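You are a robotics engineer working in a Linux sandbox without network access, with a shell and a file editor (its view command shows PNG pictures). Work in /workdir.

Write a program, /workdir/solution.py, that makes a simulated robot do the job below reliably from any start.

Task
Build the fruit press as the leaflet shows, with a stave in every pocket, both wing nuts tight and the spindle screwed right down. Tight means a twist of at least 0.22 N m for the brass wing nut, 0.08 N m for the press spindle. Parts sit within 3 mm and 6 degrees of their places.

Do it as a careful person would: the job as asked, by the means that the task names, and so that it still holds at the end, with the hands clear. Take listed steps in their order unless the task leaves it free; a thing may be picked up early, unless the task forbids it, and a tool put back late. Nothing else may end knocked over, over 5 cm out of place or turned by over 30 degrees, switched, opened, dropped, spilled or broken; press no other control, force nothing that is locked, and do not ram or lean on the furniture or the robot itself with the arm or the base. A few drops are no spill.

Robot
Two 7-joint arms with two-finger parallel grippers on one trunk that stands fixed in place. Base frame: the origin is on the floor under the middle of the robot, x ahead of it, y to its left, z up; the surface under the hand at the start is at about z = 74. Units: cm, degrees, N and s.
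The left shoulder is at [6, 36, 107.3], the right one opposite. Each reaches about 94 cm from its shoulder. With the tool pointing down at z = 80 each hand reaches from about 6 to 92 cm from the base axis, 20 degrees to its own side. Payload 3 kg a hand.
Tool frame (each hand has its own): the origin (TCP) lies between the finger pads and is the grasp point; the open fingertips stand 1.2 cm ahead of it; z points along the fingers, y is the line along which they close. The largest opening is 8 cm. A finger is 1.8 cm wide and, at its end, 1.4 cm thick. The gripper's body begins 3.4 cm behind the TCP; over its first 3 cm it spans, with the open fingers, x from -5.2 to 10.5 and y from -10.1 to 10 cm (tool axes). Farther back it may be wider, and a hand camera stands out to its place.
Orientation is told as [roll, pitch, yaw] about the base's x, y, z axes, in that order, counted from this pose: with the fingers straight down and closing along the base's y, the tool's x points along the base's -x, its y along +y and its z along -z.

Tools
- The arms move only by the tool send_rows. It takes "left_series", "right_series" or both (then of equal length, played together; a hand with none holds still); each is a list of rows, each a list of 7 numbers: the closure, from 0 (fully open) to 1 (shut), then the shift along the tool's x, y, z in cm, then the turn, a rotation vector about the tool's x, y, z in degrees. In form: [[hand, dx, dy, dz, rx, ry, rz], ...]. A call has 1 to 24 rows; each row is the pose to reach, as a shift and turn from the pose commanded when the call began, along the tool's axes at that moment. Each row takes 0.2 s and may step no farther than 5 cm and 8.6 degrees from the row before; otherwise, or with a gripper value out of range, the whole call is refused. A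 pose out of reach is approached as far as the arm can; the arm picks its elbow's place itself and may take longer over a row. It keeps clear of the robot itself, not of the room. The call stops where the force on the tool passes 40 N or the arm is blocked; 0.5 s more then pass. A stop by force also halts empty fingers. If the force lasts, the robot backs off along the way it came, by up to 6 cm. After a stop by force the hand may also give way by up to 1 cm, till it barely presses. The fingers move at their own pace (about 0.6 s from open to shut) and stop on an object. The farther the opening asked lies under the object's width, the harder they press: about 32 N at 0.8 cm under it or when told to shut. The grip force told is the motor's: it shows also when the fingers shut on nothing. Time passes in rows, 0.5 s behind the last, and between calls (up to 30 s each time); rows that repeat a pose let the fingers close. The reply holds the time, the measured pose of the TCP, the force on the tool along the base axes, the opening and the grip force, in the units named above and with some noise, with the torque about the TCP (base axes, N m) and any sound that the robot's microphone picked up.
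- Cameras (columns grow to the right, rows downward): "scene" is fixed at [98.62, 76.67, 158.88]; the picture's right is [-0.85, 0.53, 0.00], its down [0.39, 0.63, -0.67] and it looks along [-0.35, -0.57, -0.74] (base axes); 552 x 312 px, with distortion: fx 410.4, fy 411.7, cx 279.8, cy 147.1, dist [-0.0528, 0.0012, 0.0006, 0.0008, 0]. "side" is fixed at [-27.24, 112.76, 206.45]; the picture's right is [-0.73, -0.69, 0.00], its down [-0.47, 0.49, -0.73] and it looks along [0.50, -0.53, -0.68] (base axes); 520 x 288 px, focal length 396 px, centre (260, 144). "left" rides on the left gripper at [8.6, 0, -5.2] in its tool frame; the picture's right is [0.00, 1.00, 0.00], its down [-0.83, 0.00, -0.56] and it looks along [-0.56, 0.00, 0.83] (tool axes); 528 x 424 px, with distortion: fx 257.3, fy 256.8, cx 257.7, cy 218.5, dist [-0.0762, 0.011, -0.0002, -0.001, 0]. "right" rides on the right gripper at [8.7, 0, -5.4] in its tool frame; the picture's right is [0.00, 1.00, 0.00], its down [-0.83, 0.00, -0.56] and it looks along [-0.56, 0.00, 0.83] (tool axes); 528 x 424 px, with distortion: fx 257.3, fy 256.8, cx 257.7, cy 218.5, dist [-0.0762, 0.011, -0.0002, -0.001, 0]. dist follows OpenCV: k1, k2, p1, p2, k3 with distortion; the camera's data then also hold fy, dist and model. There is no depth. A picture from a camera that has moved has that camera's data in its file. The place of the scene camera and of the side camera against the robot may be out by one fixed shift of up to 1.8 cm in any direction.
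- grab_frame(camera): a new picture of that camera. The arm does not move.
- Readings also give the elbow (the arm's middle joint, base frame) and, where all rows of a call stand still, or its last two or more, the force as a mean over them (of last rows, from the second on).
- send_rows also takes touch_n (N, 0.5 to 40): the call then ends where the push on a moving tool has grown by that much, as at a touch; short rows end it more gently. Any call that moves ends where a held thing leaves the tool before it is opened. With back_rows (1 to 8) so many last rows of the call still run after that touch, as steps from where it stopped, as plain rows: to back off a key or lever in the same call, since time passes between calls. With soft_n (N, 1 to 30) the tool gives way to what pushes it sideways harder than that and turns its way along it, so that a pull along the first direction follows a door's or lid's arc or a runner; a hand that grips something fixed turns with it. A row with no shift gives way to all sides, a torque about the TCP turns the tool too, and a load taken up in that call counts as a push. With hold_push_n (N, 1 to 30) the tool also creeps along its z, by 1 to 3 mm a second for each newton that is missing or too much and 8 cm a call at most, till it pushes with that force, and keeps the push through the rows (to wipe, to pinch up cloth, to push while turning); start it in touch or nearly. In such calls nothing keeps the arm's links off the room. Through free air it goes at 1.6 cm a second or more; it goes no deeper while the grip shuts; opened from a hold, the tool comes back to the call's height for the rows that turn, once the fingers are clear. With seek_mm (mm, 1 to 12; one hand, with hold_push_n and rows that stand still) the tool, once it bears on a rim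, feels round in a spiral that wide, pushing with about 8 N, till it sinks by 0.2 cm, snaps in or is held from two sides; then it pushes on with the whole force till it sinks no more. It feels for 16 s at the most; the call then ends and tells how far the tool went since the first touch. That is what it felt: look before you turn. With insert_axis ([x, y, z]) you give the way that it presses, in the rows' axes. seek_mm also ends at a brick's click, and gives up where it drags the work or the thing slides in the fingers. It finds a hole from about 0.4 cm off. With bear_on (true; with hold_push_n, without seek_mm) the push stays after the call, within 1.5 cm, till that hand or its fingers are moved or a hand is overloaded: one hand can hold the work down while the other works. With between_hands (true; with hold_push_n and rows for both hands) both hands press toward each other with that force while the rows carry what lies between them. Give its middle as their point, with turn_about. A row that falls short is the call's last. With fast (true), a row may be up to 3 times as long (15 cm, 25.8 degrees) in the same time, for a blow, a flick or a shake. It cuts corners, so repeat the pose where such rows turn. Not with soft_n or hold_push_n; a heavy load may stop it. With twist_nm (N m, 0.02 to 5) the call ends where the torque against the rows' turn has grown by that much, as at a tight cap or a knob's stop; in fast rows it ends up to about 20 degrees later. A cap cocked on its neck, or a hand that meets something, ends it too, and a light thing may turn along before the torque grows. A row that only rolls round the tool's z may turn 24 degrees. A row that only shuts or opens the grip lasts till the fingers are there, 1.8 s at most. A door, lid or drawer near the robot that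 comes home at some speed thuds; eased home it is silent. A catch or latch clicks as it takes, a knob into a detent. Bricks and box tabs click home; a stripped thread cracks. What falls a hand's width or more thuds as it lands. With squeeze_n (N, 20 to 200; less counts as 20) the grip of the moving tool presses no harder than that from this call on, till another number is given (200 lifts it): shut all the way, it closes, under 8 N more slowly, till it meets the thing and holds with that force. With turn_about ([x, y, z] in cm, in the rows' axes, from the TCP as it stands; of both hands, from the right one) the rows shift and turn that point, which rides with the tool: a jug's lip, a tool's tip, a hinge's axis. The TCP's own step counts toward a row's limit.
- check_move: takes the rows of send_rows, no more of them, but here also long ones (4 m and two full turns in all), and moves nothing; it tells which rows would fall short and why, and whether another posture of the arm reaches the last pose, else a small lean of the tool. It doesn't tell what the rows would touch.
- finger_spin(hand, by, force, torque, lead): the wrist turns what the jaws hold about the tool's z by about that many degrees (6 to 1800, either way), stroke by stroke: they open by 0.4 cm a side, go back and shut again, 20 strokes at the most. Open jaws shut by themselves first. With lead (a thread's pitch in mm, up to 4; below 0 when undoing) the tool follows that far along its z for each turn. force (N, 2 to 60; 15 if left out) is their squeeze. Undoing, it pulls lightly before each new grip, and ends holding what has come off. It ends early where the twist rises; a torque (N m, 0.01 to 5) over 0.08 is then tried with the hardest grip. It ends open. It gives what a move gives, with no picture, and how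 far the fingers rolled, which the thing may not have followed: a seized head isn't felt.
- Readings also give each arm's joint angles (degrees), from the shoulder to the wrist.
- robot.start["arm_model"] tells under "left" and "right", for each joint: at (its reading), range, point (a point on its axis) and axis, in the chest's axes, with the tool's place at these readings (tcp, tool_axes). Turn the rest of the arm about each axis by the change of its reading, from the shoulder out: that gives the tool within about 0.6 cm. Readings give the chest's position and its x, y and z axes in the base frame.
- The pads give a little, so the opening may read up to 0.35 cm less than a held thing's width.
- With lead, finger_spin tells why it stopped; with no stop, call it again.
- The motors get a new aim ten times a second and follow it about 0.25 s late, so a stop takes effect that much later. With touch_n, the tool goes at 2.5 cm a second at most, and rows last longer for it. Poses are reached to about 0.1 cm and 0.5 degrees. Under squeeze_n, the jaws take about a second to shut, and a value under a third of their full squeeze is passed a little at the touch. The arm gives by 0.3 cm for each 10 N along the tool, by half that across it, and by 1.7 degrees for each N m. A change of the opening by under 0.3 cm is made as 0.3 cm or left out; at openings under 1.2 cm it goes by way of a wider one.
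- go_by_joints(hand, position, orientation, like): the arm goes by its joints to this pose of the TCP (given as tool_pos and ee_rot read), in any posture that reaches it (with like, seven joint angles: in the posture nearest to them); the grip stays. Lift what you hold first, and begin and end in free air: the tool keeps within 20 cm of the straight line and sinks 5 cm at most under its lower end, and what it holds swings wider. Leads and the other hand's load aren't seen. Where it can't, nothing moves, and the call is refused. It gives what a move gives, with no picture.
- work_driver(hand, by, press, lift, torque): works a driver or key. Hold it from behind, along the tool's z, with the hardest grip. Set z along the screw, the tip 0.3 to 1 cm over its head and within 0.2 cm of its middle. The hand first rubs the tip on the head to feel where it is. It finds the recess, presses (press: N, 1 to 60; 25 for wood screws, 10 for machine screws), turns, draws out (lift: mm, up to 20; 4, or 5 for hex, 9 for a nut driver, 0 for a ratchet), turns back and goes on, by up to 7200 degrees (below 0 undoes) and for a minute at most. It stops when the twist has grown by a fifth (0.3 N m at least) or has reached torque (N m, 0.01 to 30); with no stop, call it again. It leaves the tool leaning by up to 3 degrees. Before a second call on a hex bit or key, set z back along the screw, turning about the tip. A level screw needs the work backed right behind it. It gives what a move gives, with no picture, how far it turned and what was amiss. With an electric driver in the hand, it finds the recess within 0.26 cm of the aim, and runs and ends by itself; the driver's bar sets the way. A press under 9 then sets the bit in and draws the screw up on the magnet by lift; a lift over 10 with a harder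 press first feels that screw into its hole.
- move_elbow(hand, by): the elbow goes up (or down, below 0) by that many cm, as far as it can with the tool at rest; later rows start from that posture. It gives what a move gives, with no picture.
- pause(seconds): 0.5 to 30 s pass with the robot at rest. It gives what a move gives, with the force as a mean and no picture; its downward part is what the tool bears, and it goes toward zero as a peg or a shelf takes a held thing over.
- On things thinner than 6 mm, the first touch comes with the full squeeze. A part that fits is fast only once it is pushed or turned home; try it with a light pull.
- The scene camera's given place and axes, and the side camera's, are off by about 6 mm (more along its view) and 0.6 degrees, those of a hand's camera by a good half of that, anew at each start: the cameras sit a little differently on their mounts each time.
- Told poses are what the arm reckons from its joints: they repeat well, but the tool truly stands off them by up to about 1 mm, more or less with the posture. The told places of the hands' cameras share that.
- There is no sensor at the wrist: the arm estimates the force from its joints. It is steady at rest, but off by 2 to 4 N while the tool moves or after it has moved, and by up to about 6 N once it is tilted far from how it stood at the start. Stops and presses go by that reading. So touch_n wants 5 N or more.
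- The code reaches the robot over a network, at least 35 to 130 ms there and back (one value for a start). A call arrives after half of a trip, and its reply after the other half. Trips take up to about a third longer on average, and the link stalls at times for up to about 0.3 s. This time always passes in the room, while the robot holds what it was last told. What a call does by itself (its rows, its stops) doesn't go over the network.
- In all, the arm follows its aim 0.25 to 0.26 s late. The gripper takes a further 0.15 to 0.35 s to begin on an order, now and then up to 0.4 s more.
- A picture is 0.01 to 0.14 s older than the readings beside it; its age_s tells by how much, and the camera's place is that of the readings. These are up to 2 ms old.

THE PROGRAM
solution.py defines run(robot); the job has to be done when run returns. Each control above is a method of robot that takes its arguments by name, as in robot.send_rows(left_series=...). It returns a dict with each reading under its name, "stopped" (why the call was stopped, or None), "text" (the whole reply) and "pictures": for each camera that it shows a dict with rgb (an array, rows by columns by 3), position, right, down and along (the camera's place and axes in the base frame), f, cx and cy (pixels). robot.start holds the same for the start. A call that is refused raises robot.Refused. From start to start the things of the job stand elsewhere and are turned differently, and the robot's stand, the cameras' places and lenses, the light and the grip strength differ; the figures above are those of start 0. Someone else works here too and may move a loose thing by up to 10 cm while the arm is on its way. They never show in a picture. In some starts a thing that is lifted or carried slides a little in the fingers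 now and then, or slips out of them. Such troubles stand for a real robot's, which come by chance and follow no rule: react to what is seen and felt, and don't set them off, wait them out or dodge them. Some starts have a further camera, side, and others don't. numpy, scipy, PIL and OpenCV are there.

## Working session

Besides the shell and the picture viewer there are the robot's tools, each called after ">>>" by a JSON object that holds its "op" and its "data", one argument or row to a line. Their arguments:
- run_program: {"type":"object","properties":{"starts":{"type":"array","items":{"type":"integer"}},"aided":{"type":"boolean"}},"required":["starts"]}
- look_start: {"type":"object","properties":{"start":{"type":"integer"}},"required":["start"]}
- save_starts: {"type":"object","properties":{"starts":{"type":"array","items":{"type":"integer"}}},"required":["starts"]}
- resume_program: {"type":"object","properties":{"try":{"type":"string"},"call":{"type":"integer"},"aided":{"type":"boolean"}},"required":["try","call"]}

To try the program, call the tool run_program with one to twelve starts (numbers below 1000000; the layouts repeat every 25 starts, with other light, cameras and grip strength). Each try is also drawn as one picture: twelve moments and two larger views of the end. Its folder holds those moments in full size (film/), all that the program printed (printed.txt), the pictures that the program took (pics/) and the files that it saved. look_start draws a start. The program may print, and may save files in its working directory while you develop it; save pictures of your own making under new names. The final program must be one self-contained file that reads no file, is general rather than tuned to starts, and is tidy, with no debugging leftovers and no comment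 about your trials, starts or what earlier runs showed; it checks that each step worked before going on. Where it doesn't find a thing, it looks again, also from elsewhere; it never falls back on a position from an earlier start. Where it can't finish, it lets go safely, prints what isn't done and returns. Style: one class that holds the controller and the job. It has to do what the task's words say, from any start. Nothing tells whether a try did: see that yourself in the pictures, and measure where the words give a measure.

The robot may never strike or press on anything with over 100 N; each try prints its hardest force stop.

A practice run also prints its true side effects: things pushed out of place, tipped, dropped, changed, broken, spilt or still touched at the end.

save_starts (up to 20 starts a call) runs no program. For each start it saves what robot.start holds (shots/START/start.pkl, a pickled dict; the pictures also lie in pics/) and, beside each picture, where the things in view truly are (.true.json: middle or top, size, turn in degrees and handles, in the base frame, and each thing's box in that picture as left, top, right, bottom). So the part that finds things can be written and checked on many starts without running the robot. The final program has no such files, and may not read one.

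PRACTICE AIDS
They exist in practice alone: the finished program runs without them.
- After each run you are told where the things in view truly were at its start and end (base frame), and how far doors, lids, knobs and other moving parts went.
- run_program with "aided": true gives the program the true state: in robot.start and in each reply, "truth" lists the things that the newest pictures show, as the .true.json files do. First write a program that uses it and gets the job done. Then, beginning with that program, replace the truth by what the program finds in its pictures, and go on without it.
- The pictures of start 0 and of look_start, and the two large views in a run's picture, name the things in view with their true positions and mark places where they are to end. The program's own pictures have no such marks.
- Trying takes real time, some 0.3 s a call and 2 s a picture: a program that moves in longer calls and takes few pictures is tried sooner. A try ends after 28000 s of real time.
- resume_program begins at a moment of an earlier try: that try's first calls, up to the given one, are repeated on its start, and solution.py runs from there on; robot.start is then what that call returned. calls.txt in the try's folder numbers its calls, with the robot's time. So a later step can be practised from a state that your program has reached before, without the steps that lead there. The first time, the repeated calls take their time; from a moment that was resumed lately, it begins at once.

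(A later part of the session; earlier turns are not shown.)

```bash
cd /workdir; ls; cat dev/vis.py; cat dev/lib1.py
```

```text
dev
pics
runs
shots
solution.py
start0
tmp
import math, numpy as np, cv2, pickle, glob
from scipy.spatial.transform import Rotation as Rot
from scipy.ndimage import gaussian_filter1d
UP=np.array([0,0,1.])
def rz(a):
    a=math.radians(a); c,s=math.cos(a),math.sin(a); return np.array([[c,-s,0],[s,c,0],[0,0,1.]])
class Shot:
    def __init__(s,pic,mount):
        s.rgb=pic['rgb'].astype(np.float32); s.mount=mount
        s.f=np.array([pic['f'],pic.get('fy',pic['f'])]); s.c=np.array([pic['cx'],pic['cy']]); s.dist=np.array(pic.get('dist',np.zeros(5)),float)
        s.p0=np.array(pic['position'],float); u,_,vt=np.linalg.svd(np.array([pic['right'],pic['down'],pic['along']],float).T); s.R0=u@vt
        r,g,b=s.rgb.transpose(2,0,1)
        s.ch={'lum':(r+g+b)/3,'R':r,'red':r-(g+b)/2,'yel':(r+g)/2-b,'G':g}
    def pose(s,m=None):
        m=s.mount if m is None else m
        return s.p0+s.R0@m[:3], s.R0@Rot.from_rotvec(np.radians(m[3:6])).as_matrix()
    def project(s,X,m=None):
        m=s.mount if m is None else m
        p,R=s.pose(m); c=(X-p)@R; z=np.maximum(c[...,2],0.5); x=c[...,0]/z; y=c[...,1]/z
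        k1,k2,p1,p2,k3=s.dist; r2=x*x+y*y; k=1+r2*(k1+r2*(k2+r2*k3))
        uv=np.stack([x*k+2*p1*x*y+p2*(r2+2*x*x),y*k+p1*(r2+2*y*y)+2*p2*x*y],-1)*s.f+s.c
        if len(m)>6: uv=(uv-s.c)*(1+m[6]/100)+s.c+m[7:9]
        return uv
    def sample(s,ch,uv):
        uv=uv.astype(np.float32); return cv2.remap(s.ch[ch],uv[...,0],uv[...,1],cv2.INTER_CUBIC,borderMode=cv2.BORDER_REPLICATE)
    def edges(s,P,T,N,ch,reach,floor=2.0):
        uv=s.project(P); t=s.project(P+0.02*T)-uv; t/=np.linalg.norm(t,axis=1)[:,None]+1e-9
        n=np.c_[-t[:,1],t[:,0]]; n*=np.sign(((s.project(P+0.02*N)-uv)*n).sum(1))[:,None]
        k=np.arange(-reach-2,reach+2.01,0.25)
        prof=sum(s.sample(ch,uv[:,None]+k[None,:,None]*n[:,None]+j*t[:,None]) for j in (-1,0,1))/3
        g=-gaussian_filter1d(prof,2.0,axis=1,order=1)*4
        sc=g*np.exp(-0.5*(k/(reach*1.0))**2); peak=(g>=np.roll(g,1,1))&(g>=np.roll(g,-1,1))&(abs(k)<=reach)
        i=np.argmax(np.where(peak,sc,-1),1).clip(1,len(k)-2); j=np.arange(len(P))
        a,b,c=g[j,i-1],g[j,i],g[j,i+1]; off=k[i]+0.25*0.5*(a-c)/np.minimum(a-2*b+c,-1e-6)
        h,w=s.rgb.shape[:2]
        ok=peak[j,i]&(b>floor)&(uv[:,0]>3)&(uv[:,0]<w-4)&(uv[:,1]>3)&(uv[:,1]<h-4)
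        return uv+off[:,None]*n,n,ok,b
def seg(a,b,N,n,trim=0.2):
    a,b=np.array(a,float),np.array(b,float); t=np.linspace(trim,1-trim,n)[:,None]
    return np.c_[a+(b-a)*t,np.tile((b-a)/np.linalg.norm(b-a),(n,1)),np.tile(N,(n,1))]
def circ(r,z,out,n,c=(0,0)):
    a=np.arange(n)*2*np.pi/n; e=np.c_[np.cos(a),np.sin(a),0*a]
    return np.c_[e*r+[c[0],c[1],z],np.cross(UP,e),e*out]
def xf(E,R,p=(0,0,0)): return np.c_[E[:,:3]@R.T+p,E[:,3:6]@R.T,E[:,6:]@R.T]
def fit(shots,model,x0,reaches=(5,3,2,1.5),prior=None,verbose=False):
    """model(x,shot)->(mount, [(edges, channel)])"""
    x=np.array(x0,float)
    for reach in reaches:
        obs=[]
        for s in shots:
            m,G=model(x,s); keep=s.mount; s.mount=m
            obs.append([s.edges(E[:,:3],E[:,3:6],E[:,6:9],ch,reach) for E,ch in G]); s.mount=keep
        def res(x):
            o=[]
            for s,ob in zip(shots,obs):
                m,G=model(x,s)
                for (E,ch),(q,n,ok,b) in zip(G,ob): o.append(((s.project(E[:,:3],m)-q)*n).sum(1)[ok])
            return np.concatenate(o)
        for it in range(3):
            r=res(x); J=np.stack([(res(x+1e-4*e)-r)/1e-4 for e in np.eye(len(x))],1)
            w=1/(1+(r/(0.25*reach))**2); A=J.T@(J*w[:,None])+1e-6*np.eye(len(x)); g=J.T@(r*w)
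            if prior is not None: A+=np.diag(prior); g+=prior*(x-x0)
            x=x-np.linalg.solve(A,g)
    r=res(x)
    if verbose: print('n',len(r),'med',np.median(abs(r)).round(3),'inl',(abs(r)<0.7).mean().round(2))
    return x,obs
def draw(s,G,m,box=None,sc=4):
    im=cv2.resize(s.rgb[:,:,::-1].astype(np.uint8),None,fx=sc,fy=sc,interpolation=cv2.INTER_CUBIC); U=[]
    for E,ch in G:
        uv=(s.project(E[:,:3],m)+0.5)*sc-0.5; U.append(uv)
        for u in uv: cv2.circle(im,(int(round(u[0])),int(round(u[1]))),1,(0,255,0),-1)
    U=np.vstack(U); lo=np.maximum(U.min(0)-25,0).astype(int); hi=(U.max(0)+25).astype(int)
    return im[lo[1]:hi[1],lo[0]:hi[0]]
def tile(ims,cols,out):
    H=max(i.shape[0] for i in ims); W=max(i.shape[1] for i in ims)
    ims=[cv2.copyMakeBorder(i,0,H-i.shape[0],0,W-i.shape[1],0) for i in ims]
    while len(ims)%cols: ims.append(np.zeros_like(ims[0]))
    cv2.imwrite(out,np.vstack([np.hstack(ims[k:k+cols]) for k in range(0,len(ims),cols)]))
def L(run,i): return pickle.load(open(glob.glob(f'runs/{run:03d}_*/v{i:03d}*')[0],'rb'))['pic']
R0 = np.diag([-1.0, 1.0, -1.0])
def rpy(r, p, y): return Rot.from_euler('xyz', [r, p, y], degrees=True).as_matrix() @ R0
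def ori(yaw, pitch=0): return rpy(0, pitch, yaw)
CAMP = np.array([8.6, 0, -5.2])
SH={'left':np.array([6,36,107.3]),'right':np.array([6,-36,107.3])}
np.set_printoptions(precision=3,suppress=True,linewidth=170)
class B:
    def __init__(s, robot):
        s.r = robot; s.last = robot.start; s.grip = {'left': 0., 'right': 0.}; s.n = 0
        s.mount={'left':np.zeros(6),'right':np.zeros(6),'scene':np.zeros(6),'side':np.zeros(6)}
    def pose(s, h): return np.array(s.last[h + '_tool_pos'], float), rpy(*s.last[h + '_ee_rot'])
    def call(s, name, **k):
        o = getattr(s.r, name)(**k)
        if 'left_tool_pos' in o: s.last = o
        return o
    def rows(s,h,rows,**k): return s.call('send_rows', **{h + '_series': [[float(x) for x in r] for r in rows]}, **k)
    def move(s, h, p, R, grip=None, step=4.0, ang=8.0, tail=0, **k):
        if grip is not None: s.grip[h] = grip
        p = np.array(p, float)
        for _ in range(5):
            p0, Rc = s.pose(h)
            d = Rc.T @ (p - p0); rv = Rot.from_matrix(Rc.T @ R).as_rotvec(degrees=True)
            n = max(1, math.ceil(np.linalg.norm(d) / step), math.ceil(np.linalg.norm(rv) / ang)); m = min(n, 24-tail)
            rows = [[s.grip[h], *(d * i / n), *(rv * i / n)] for i in range(1, m + 1)]
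            o = s.rows(h,rows+rows[-1:]*tail,**k)
            if 'out of reach' in o['text']: print('REACH',[x for x in o['text'].split('\n') if 'reach' in x]); return o
            if m == n or o['stopped']: return o
    def err(s,h,p,R):
        p0,Rc=s.pose(h); return np.r_[p0-p,Rot.from_matrix(Rc@R.T).as_rotvec(degrees=True)]
    def exact(s,h,p,R,n=3,verbose=False,**k):
        s.move(h,p,R,**k)
        for i in range(n):
            e=s.err(h,p,R)
            if verbose: print('   err',e)
            if abs(e[:3]).max()<0.025 and abs(e[3:]).max()<0.15: break
            s.move(h,p,R)
        return s.err(h,p,R)
    def shift(s,h,d,**k):
        p,R=s.pose(h); return s.move(h,p+d,R,**k)
    def snap(s, cam, tag=''):
        o = s.call('grab_frame', camera=cam); pic = o['pictures'][cam]; s.n += 1
        pickle.dump({'pic': pic, 'read': {k: v for k, v in s.last.items() if k != 'pictures'}, 'truth': o.get('truth')}, open(f'v{s.n:03d}_{cam}_{tag}.pkl', 'wb'))
        s.truth=o.get('truth')
        return Shot(pic,s.mount[cam])
    def view(s, h, target, dist, elev, az, tag=''):
        R = ori(az,elev-56); along = R @ np.array([-0.56, 0, 0.83])
        s.move(h, np.array(target) - along * dist - R @ CAMP, R,tail=1)
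        return s.snap(h, tag)
    def st(s, h, tag=''):
        l = s.last
        extra=[x for x in l['text'].split('\n') if not x.startswith(('left_','right_','clock','chest','left joints','right joints'))]
        print(tag, 't', l['clock'], 'p', l[h+'_tool_pos'], 'r', l[h+'_ee_rot'], 'F', l.get(h+'_mean force',l[h+'_contact_force']), 'M', l[h+'_torque'], 'gap', l[h+'_finger_gap'], 'ff', l[h+'_finger_force'], (l['stopped'] or '')[:110], [x for x in extra if x!=l['stopped']] or '')
    def hold(s, h, grip=None, n=1, **k):
        if grip is not None: s.grip[h] = grip
        return s.rows(h,[[s.grip[h], 0, 0, 0, 0, 0, 0]] * n, **k)
def panE(z=78.45):
    ai,ao,w,pi,po=4.78,5.72,1.12,4.44,6.11
    one=np.vstack([seg((ai,-w,z),(ai,w,z),(1,0,0),4),seg((ao,-w,z),(ao,w,z),(-1,0,0),4),seg((ai,w,z),(ao,w,z),(0,-1,0),2,.35),seg((ai,-w,z),(ao,-w,z),(0,1,0),2,.35),
      seg((pi,-w,z),(pi,w,z),(-1,0,0),3),seg((po,-w,z),(po,w,z),(1,0,0),3)])
    return np.vstack([xf(one,rz(15+30*k)) for k in range(12)]+[circ(7.18,z-.41,-1,36)])
PAN=panE()
def panfit(shots,x0,mount,free=False,reaches=(4,3,2,1.5)):
    def model(x,s): return (x[3:9] if free else mount),[(xf(PAN,rz(x[2]),(x[0],x[1],0)),'R')]
    return fit(shots,model,np.r_[x0,mount] if free else x0,reaches,verbose=True)[0]
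def rectE(w,t,z,n=5): return np.vstack([seg((-w,-t,z),(w,-t,z),(0,-1,0),n),seg((-w,t,z),(w,t,z),(0,1,0),n),seg((w,-t,z),(w,t,z),(1,0,0),2,.35),seg((-w,-t,z),(-w,t,z),(-1,0,0),2,.35)])
```

```bash
cd /workdir; cat dev/e1.py; cat tmp/up.py; cat dev/cam.py; ls runs; ls runs/008_start0
```

```text
def run(robot):
    b = B(robot); h='left'
    for th,z in ((0,76),(0,85),(0,92),(0,100),(30,76),(45,76),(45,78.5),(55,78.5)):
        lo,hi=70,92
        for _ in range(7):
            r=(lo+hi)/2; p0,Rc=b.pose(h); R=ori(0,-th); p=np.array([6+r,36,z])
            o=robot.check_move(left_series=[[0,*map(float,Rc.T@(p-p0)),*map(float,Rot.from_matrix(Rc.T@R).as_rotvec(degrees=True))]])
            if 'short by' in o['text']: hi=r
            else: lo=r
        print('reach',th,z,round(lo,2),o['text'][:200] if th==0 and z<90 else '',list(o.keys()) if z==100 else '')
    b.move('right', (50,-35,104), ori(0))
    b.mount[h][:]=[-0.206,-0.361,-0.928,-0.149,0.123,0.359]
    pan=np.array([67.765,13.373,6.41])
    # drain plate, tilted grasp
    b.move(h,(70,36,98),ori(-90)); b.move(h,(75,36,92),ori(-175,30))
    b.exact(h,(89.2,35.8,84),ori(-180,25),verbose=True); b.snap(h,'drain')
    b.move(h,(89.2,35.8,76.0),ori(-180,25),step=2,touch_n=10); b.st(h,'at drain')
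    b.hold(h,1); b.st(h,'closed'); b.snap(h,'drainheld')
    b.shift(h,(0,0,1.5),step=1); b.st(h,'lifted'); b.move(h,(78,33,77.5),ori(-180,25)); b.move(h,(78,33,75.5),ori(-180,25),step=0.5,touch_n=6); b.st(h,'down')
    b.hold(h,0); b.shift(h,(0,0,10)); b.move(h,(76,33,90),ori(-90)); b.exact(h,(78,33,84),ori(-45),verbose=True); b.snap(h,'drain')
    b.exact(h,(78,33,76.0),ori(-45),verbose=True); b.hold(h,1); b.st(h,'closed'); b.snap(h,'drainheld')
    b.shift(h,(0,0,19)); b.hold(h,n=3); b.st(h,'up'); b.snap(h,'drainheld')
    b.move(h,(*pan[:2],95),ori(-40)); b.exact(h,(*pan[:2],81.5),ori(-40),verbose=True); s=b.snap(h,'drainover'); print(panfit([s],pan,b.mount[h]))
    b.move(h,(*pan[:2],77),ori(-40),step=0.5,touch_n=6); b.st(h,'drain in'); b.snap(h,'drainin')
    b.hold(h,0.35); b.shift(h,(0,0,16)); b.snap(h,'drainleft')
    # stave
    rack=np.array([54.848,41.165]); ry=3.72
    def stave(i,j): return rack+(rz(ry)@[(j-1)*5.0,(i-1.5)*5.4,0])[:2]
    q=stave(0,2); R=ori(ry-90)
    b.move(h,(*q,96),R,grip=0.65); b.exact(h,(*q,86.5),R,verbose=True); b.snap(h,'overstave')
    b.exact(h,(*q,83.0),R,verbose=True); b.hold(h,1); b.st(h,'closed'); b.snap(h,'stave')
    b.shift(h,(0,0,4),step=1); b.st(h,'lift'); b.shift(h,(0,0,13)); b.snap(h,'staveheld')
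    a=pan[2]+75; c=pan[:2]+5.25*np.array([math.cos(math.radians(a)),math.sin(math.radians(a))]); R=ori(a-90)
    b.move(h,(*c,100),R); b.exact(h,(*c,87.4),R,verbose=True); s=b.snap(h,'over'); print(panfit([s],pan,b.mount[h]))
    for dx,dy in ((0,0),(0,.05),(0,-.05),(0,.1),(0,-.1),(.05,0),(-.05,0),(.1,0),(-.1,0),(0,.15),(0,-.15),(.15,0),(-.15,0),(0,.25),(0,-.25),(0,0)):
        p=np.r_[c,87.4]+R@[dx,dy,0]
        e=b.exact(h,p,R); b.hold(h,n=2); b.st(h,'   ')
        b.move(h,p-[0,0,1.5],R,step=0.25,touch_n=6); b.st(h,f'{dx,dy}')
        b.move(h,p,R)
    b.exact(h,(*c,87.4),R); b.snap(h,'over')
    b.move(h,(*c,83),R,step=0.4,touch_n=8); b.st(h,'bottom'); b.snap(h,'in')
    b.hold(h,0.7); b.shift(h,(0,0,8)); b.snap(h,'left'); print([t for t in b.truth if t['foot_top_z'][0]>74.6])
import sys, cv2, numpy as np
# up.py out scale rot180 cols files[:x0,y0,x1,y1]
out=sys.argv[1]; sc=float(sys.argv[2]); rot=int(sys.argv[3]); cols=int(sys.argv[4]); ims=[]
for f in sys.argv[5:]:
    box=None
    if ':' in f: f,b=f.split(':'); box=[int(x) for x in b.split(',')]
    import glob; f=sorted(glob.glob(f))[0]
    if f.endswith('.pkl'):
        import pickle; im=pickle.load(open(f,'rb'))['pic']['rgb'][:,:,::-1]
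    else: im=cv2.imread(f)
    if box: im=im[box[1]:box[3],box[0]:box[2]]
    if rot: im=im[::-1,::-1]
    ims.append(cv2.resize(np.ascontiguousarray(im),None,fx=sc,fy=sc,interpolation=cv2.INTER_CUBIC if sc>=1 else cv2.INTER_AREA))
H=max(i.shape[0] for i in ims); W=max(i.shape[1] for i in ims)
ims=[cv2.copyMakeBorder(i,0,H-i.shape[0],0,W-i.shape[1],0) for i in ims]
while len(ims)%cols: ims.append(np.zeros_like(ims[0]))
cv2.imwrite(out,np.vstack([np.hstack(ims[k:k+cols]) for k in range(0,len(ims),cols)]))
import numpy as np, cv2, pickle
def load(f): return pickle.load(open(f,'rb'))['pic']
def K(p): return np.array([[p['f'],0,p['cx']],[0,p.get('fy',p['f']),p['cy']],[0,0,1.]])
def D(p): return np.array(p.get('dist',np.zeros(5)),float)
def Rc(p): return np.array([p['right'],p['down'],p['along']],float)
def ray(p,uv):
    uv=np.array(uv,float).reshape(-1,1,2)
    n=cv2.undistortPointsIter(uv,K(p),D(p),None,None,(3,30,1e-9)).reshape(-1,2)
    d=np.c_[n,np.ones(len(n))]@Rc(p)
    return d/np.linalg.norm(d,axis=1)[:,None]
def onz(p,uv,z):
    d=ray(p,uv); return p['position']+d*((z-p['position'][2])/d[:,2])[:,None]
def proj(p,X):
    X=np.array(X,float).reshape(-1,3)
    c=(X-p['position'])@Rc(p).T
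    return cv2.projectPoints(c,np.zeros(3),np.zeros(3),K(p),D(p))[0].reshape(-1,2)
def tri(obs):
    A=np.zeros((3,3));b=np.zeros(3)
    for p,uv in obs:
        d=ray(p,uv)[0];M=np.eye(3)-np.outer(d,d);A+=M;b+=M@p['position']
    return np.linalg.solve(A,b)
def rect(p,c,z,half,res=0.02,yaw=0):
    n=int(2*half/res); g=(np.arange(n)-n/2)*res
    a=np.radians(yaw); ex=np.array([np.cos(a),np.sin(a),0]); ey=np.array([-np.sin(a),np.cos(a),0])
    X=np.array([c[0],c[1],z])+g[None,:,None]*ex-g[:,None,None]*ey
    uv=proj(p,X.reshape(-1,3)).reshape(n,n,2).astype(np.float32)
    return cv2.remap(p['rgb'][:,:,::-1].copy(),uv[...,0],uv[...,1],cv2.INTER_CUBIC)
003_start0
004_start0
005_start0
006_start1
006_start10
006_start11
006_start12
006_start2
006_start3
006_start4
006_start5
006_start6
006_start7
006_start8
006_start9
007_start13
007_start14
007_start15
007_start16
007_start17
007_start18
007_start19
007_start20
007_start21
007_start22
007_start23
007_start24
008_start0
calls.txt
film
film.png
pics
printed.txt
solution.py
v001_left_drain.pkl
v002_left_drainheld.pkl
v003_left_drain.pkl
v004_left_drainheld.pkl
v005_left_drainheld.pkl
v006_left_drainover.pkl
v007_left_drainin.pkl
v008_left_drainleft.pkl
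v009_left_overstave.pkl
v010_left_stave.pkl
v011_left_staveheld.pkl
v012_left_over.pkl
v013_left_over.pkl
v014_left_in.pkl
v015_left_left.pkl
```

View /workdir/start0/pics/000_scene.png

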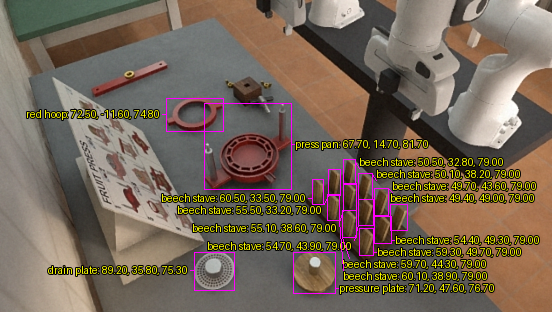

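```bash
cd /workdir; python3 tmp/up.py tmp/a.png 1 0 3 'runs/008_start0/v003*' 'runs/008_start0/v005*' 'runs/008_start0/v006*' 'runs/008_start0/v009*' 'runs/008_start0/v011*' 'runs/008_start0/v012*'
```

```text
(no output)
```

View /workdir/tmp/a.png

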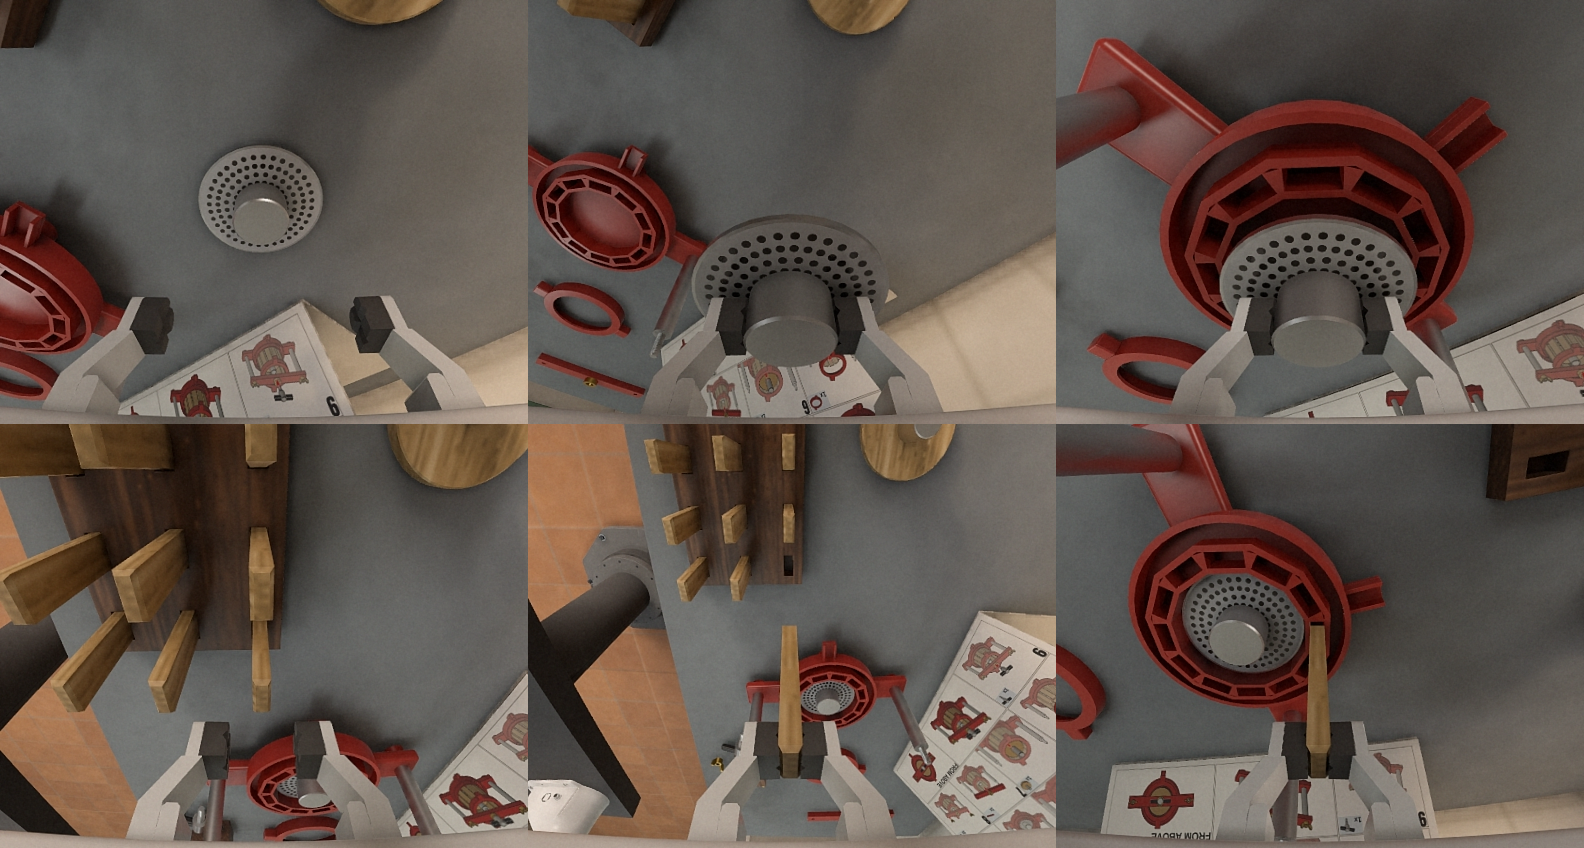

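```bash
cd /workdir; ls runs/004_start0 | head -40; python3 tmp/up.py tmp/a.png 1 0 3 'runs/004_start0/v007*' 'runs/004_start0/v009*' 'runs/004_start0/v011*' 'runs/004_start0/v013*' 'runs/004_start0/v014*' 'runs/004_start0/v016*'
```

```text
calls.txt
film
film.png
pics
printed.txt
solution.py
v001_right_leaf.pkl
v002_right_leaf.pkl
v003_right_leaf.pkl
v004_right_leaf.pkl
v005_right_leaf.pkl
v006_right_leaf.pkl
v007_right_spindle.pkl
v008_right_spindle.pkl
v009_right_spindle.pkl
v010_right_spindle.pkl
v011_right_nut.pkl
v012_right_nut.pkl
v013_right_nut.pkl
v014_right_hoop.pkl
v015_right_hoop.pkl
v016_right_beam.pkl
v017_right_beam.pkl
v018_left_pan.pkl
v019_left_pan.pkl
v020_left_pan.pkl
v021_left_pan.pkl
v022_left_rack.pkl
v023_left_rack.pkl
v024_left_rack.pkl
v025_left_pp.pkl
v026_left_pp.pkl
v027_left_drain.pkl
```

View /workdir/tmp/a.png

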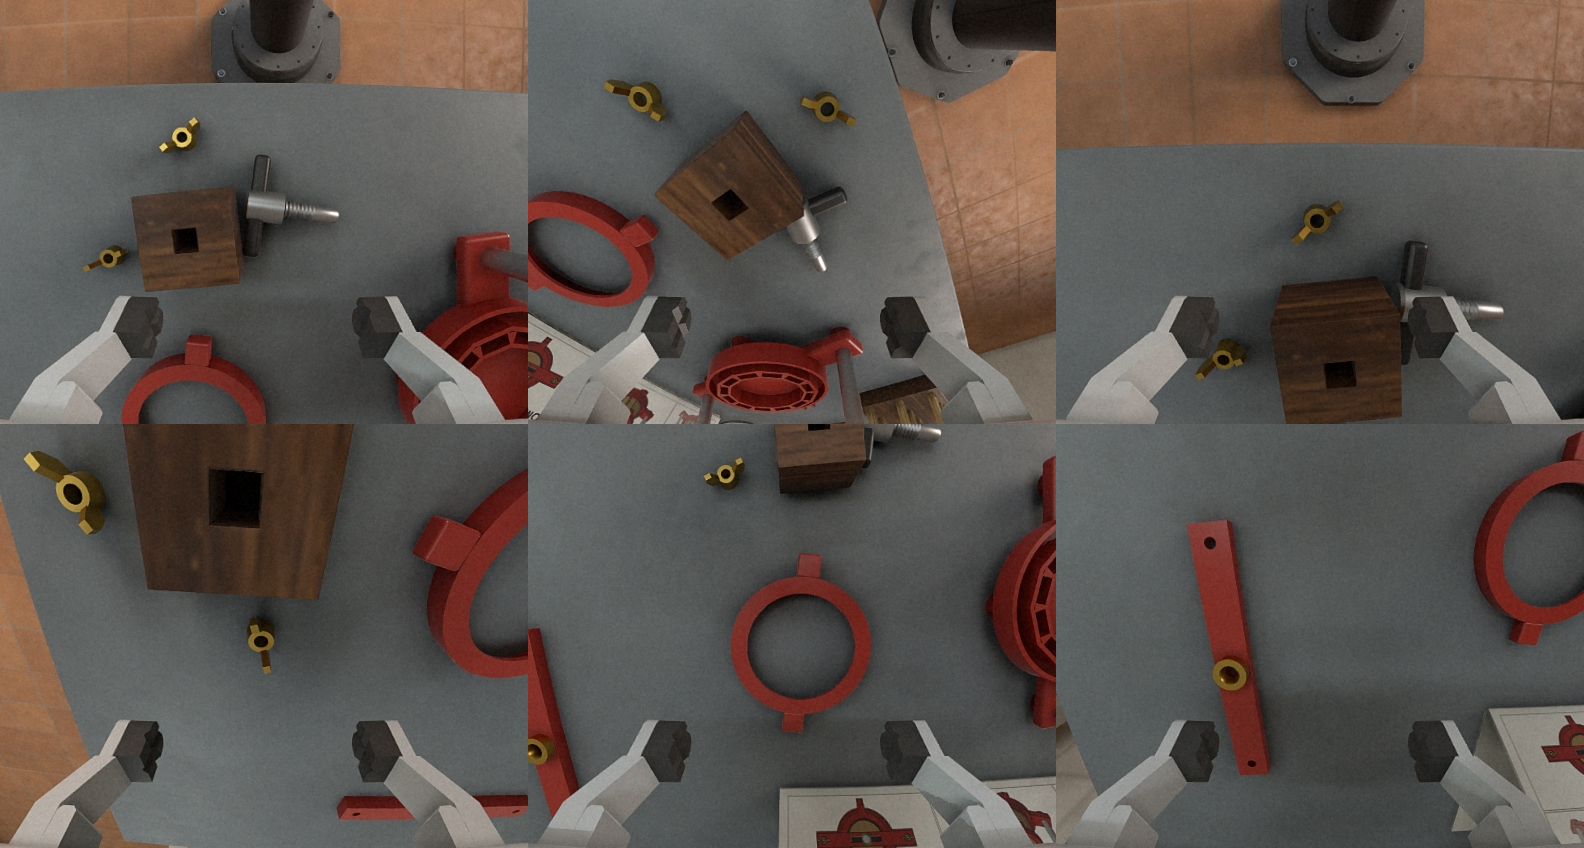

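```bash
cd /workdir; cat tmp/top.py; python3 tmp/up.py tmp/a.png 0.75 1 4 'runs/006_start6/v001*' 'runs/006_start6/v002*' 'runs/006_start6/v003*' 'runs/006_start6/v004*' 'runs/007_start13/v001*' 'runs/007_start13/v002*' 'runs/007_start13/v003*' 'runs/007_start13/v004*' 'runs/007_start22/v001*' 'runs/007_start22/v002*' 'runs/007_start22/v003*' 'runs/007_start22/v004*'
```

```text
import sys,glob,pickle; sys.path.insert(0,'dev')
from vis import *
res=0.3
xs=np.arange(115,30,-res); ys=np.arange(75,-80,-res)
X=np.stack([*np.meshgrid(xs,ys,indexing='ij'),np.full((len(xs),len(ys)),74.7)],-1)
ims=[]
for i in range(1,25):
    d=glob.glob(f'runs/00[67]_start{i}')[0]
    out=np.zeros(X.shape,np.uint8); best=np.full(X.shape[:2],1e9)
    for f in sorted(glob.glob(d+'/v*.pkl')):
        s=Shot(pickle.load(open(f,'rb'))['pic'],np.zeros(6)); uv=s.project(X).astype(np.float32)
        im=cv2.remap(s.rgb,uv[...,0],uv[...,1],cv2.INTER_LINEAR)
        u,v=uv[...,0],uv[...,1]
        ok=(u>0)&(u<527)&(v>0)&(v<400)&((v<292)|((u>180)&(u<355)))
        dist=np.where(ok,np.linalg.norm(X-s.p0,axis=-1),2e9); m=dist<best
        out[m]=im[m][:,::-1]; best=np.minimum(best,dist)
    for y in (36,-36):
        for r,c in ((78,(0,255,0)),(88,(0,255,255))):
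            for a in np.arange(-60,60,2):
                cv2.circle(out,(int((75-(y+r*np.sin(np.radians(a))))/res),int((115-6-r*np.cos(np.radians(a)))/res)),1,c,-1)
    cv2.putText(out,str(i),(5,20),0,0.7,(0,255,255),2); ims.append(out)
tile(ims[:12],3,'tmp/a.png'); tile(ims[12:],3,'tmp/b.png')
```

View /workdir/tmp/a.png

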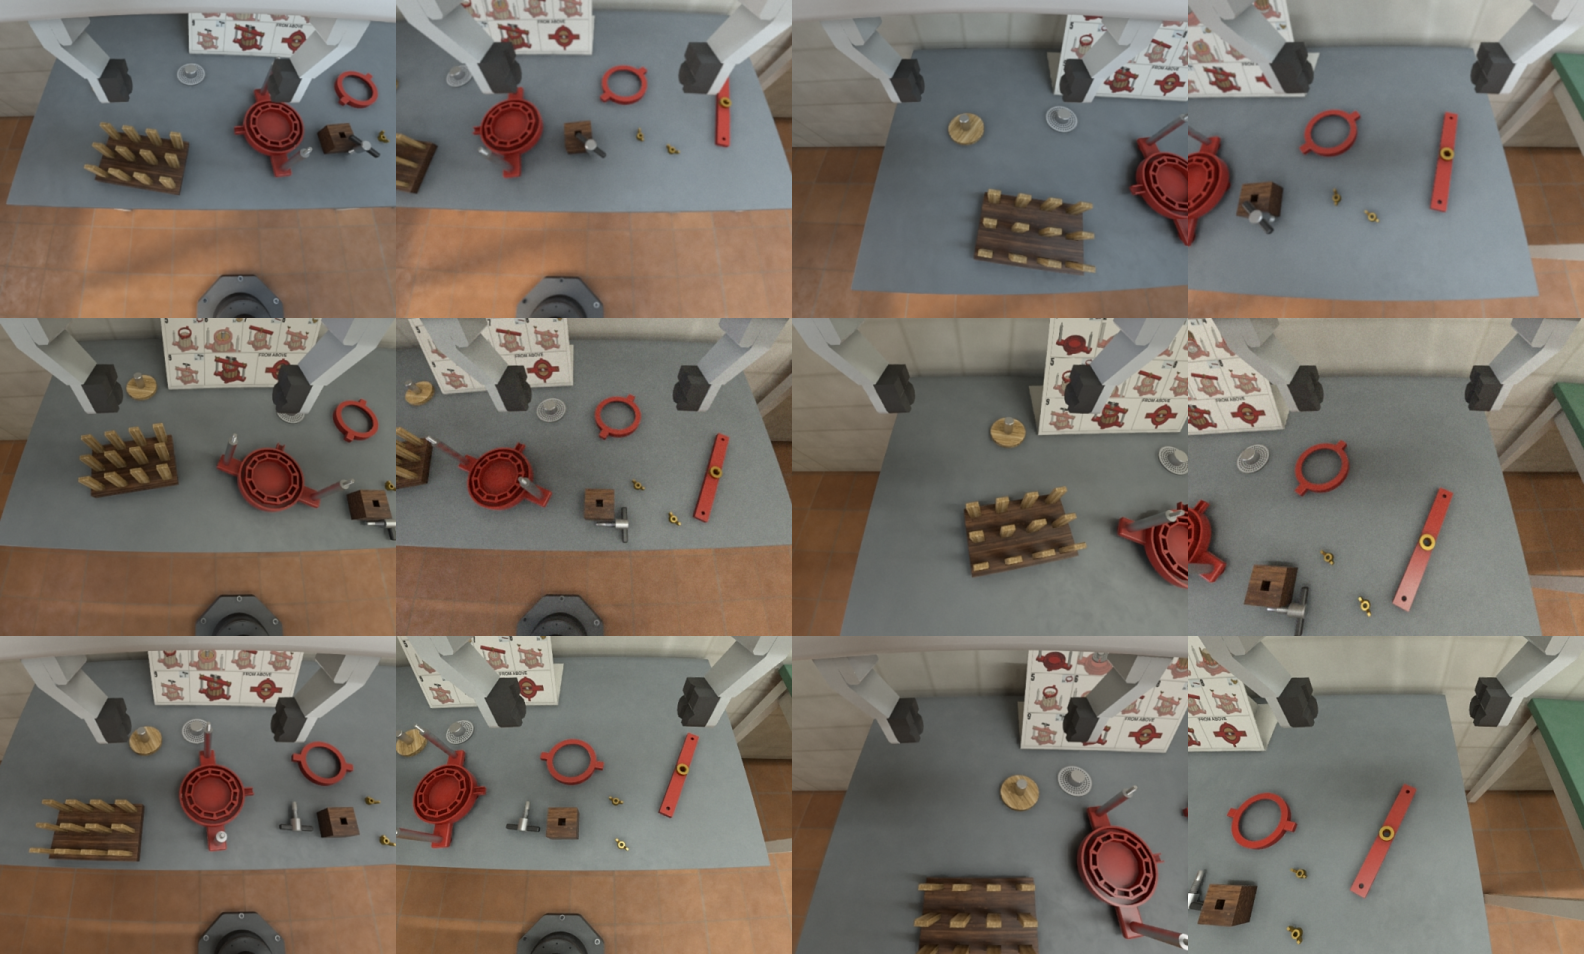

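```bash
cd /workdir; python3 tmp/top.py; python3 tmp/up.py tmp/c.png 5 1 3 'runs/006_start6/v001*:30,210,130,290' 'runs/006_start6/v002*:230,200,330,280' 'runs/006_start6/v004*:390,100,490,200'
```

```text
(no output)
```

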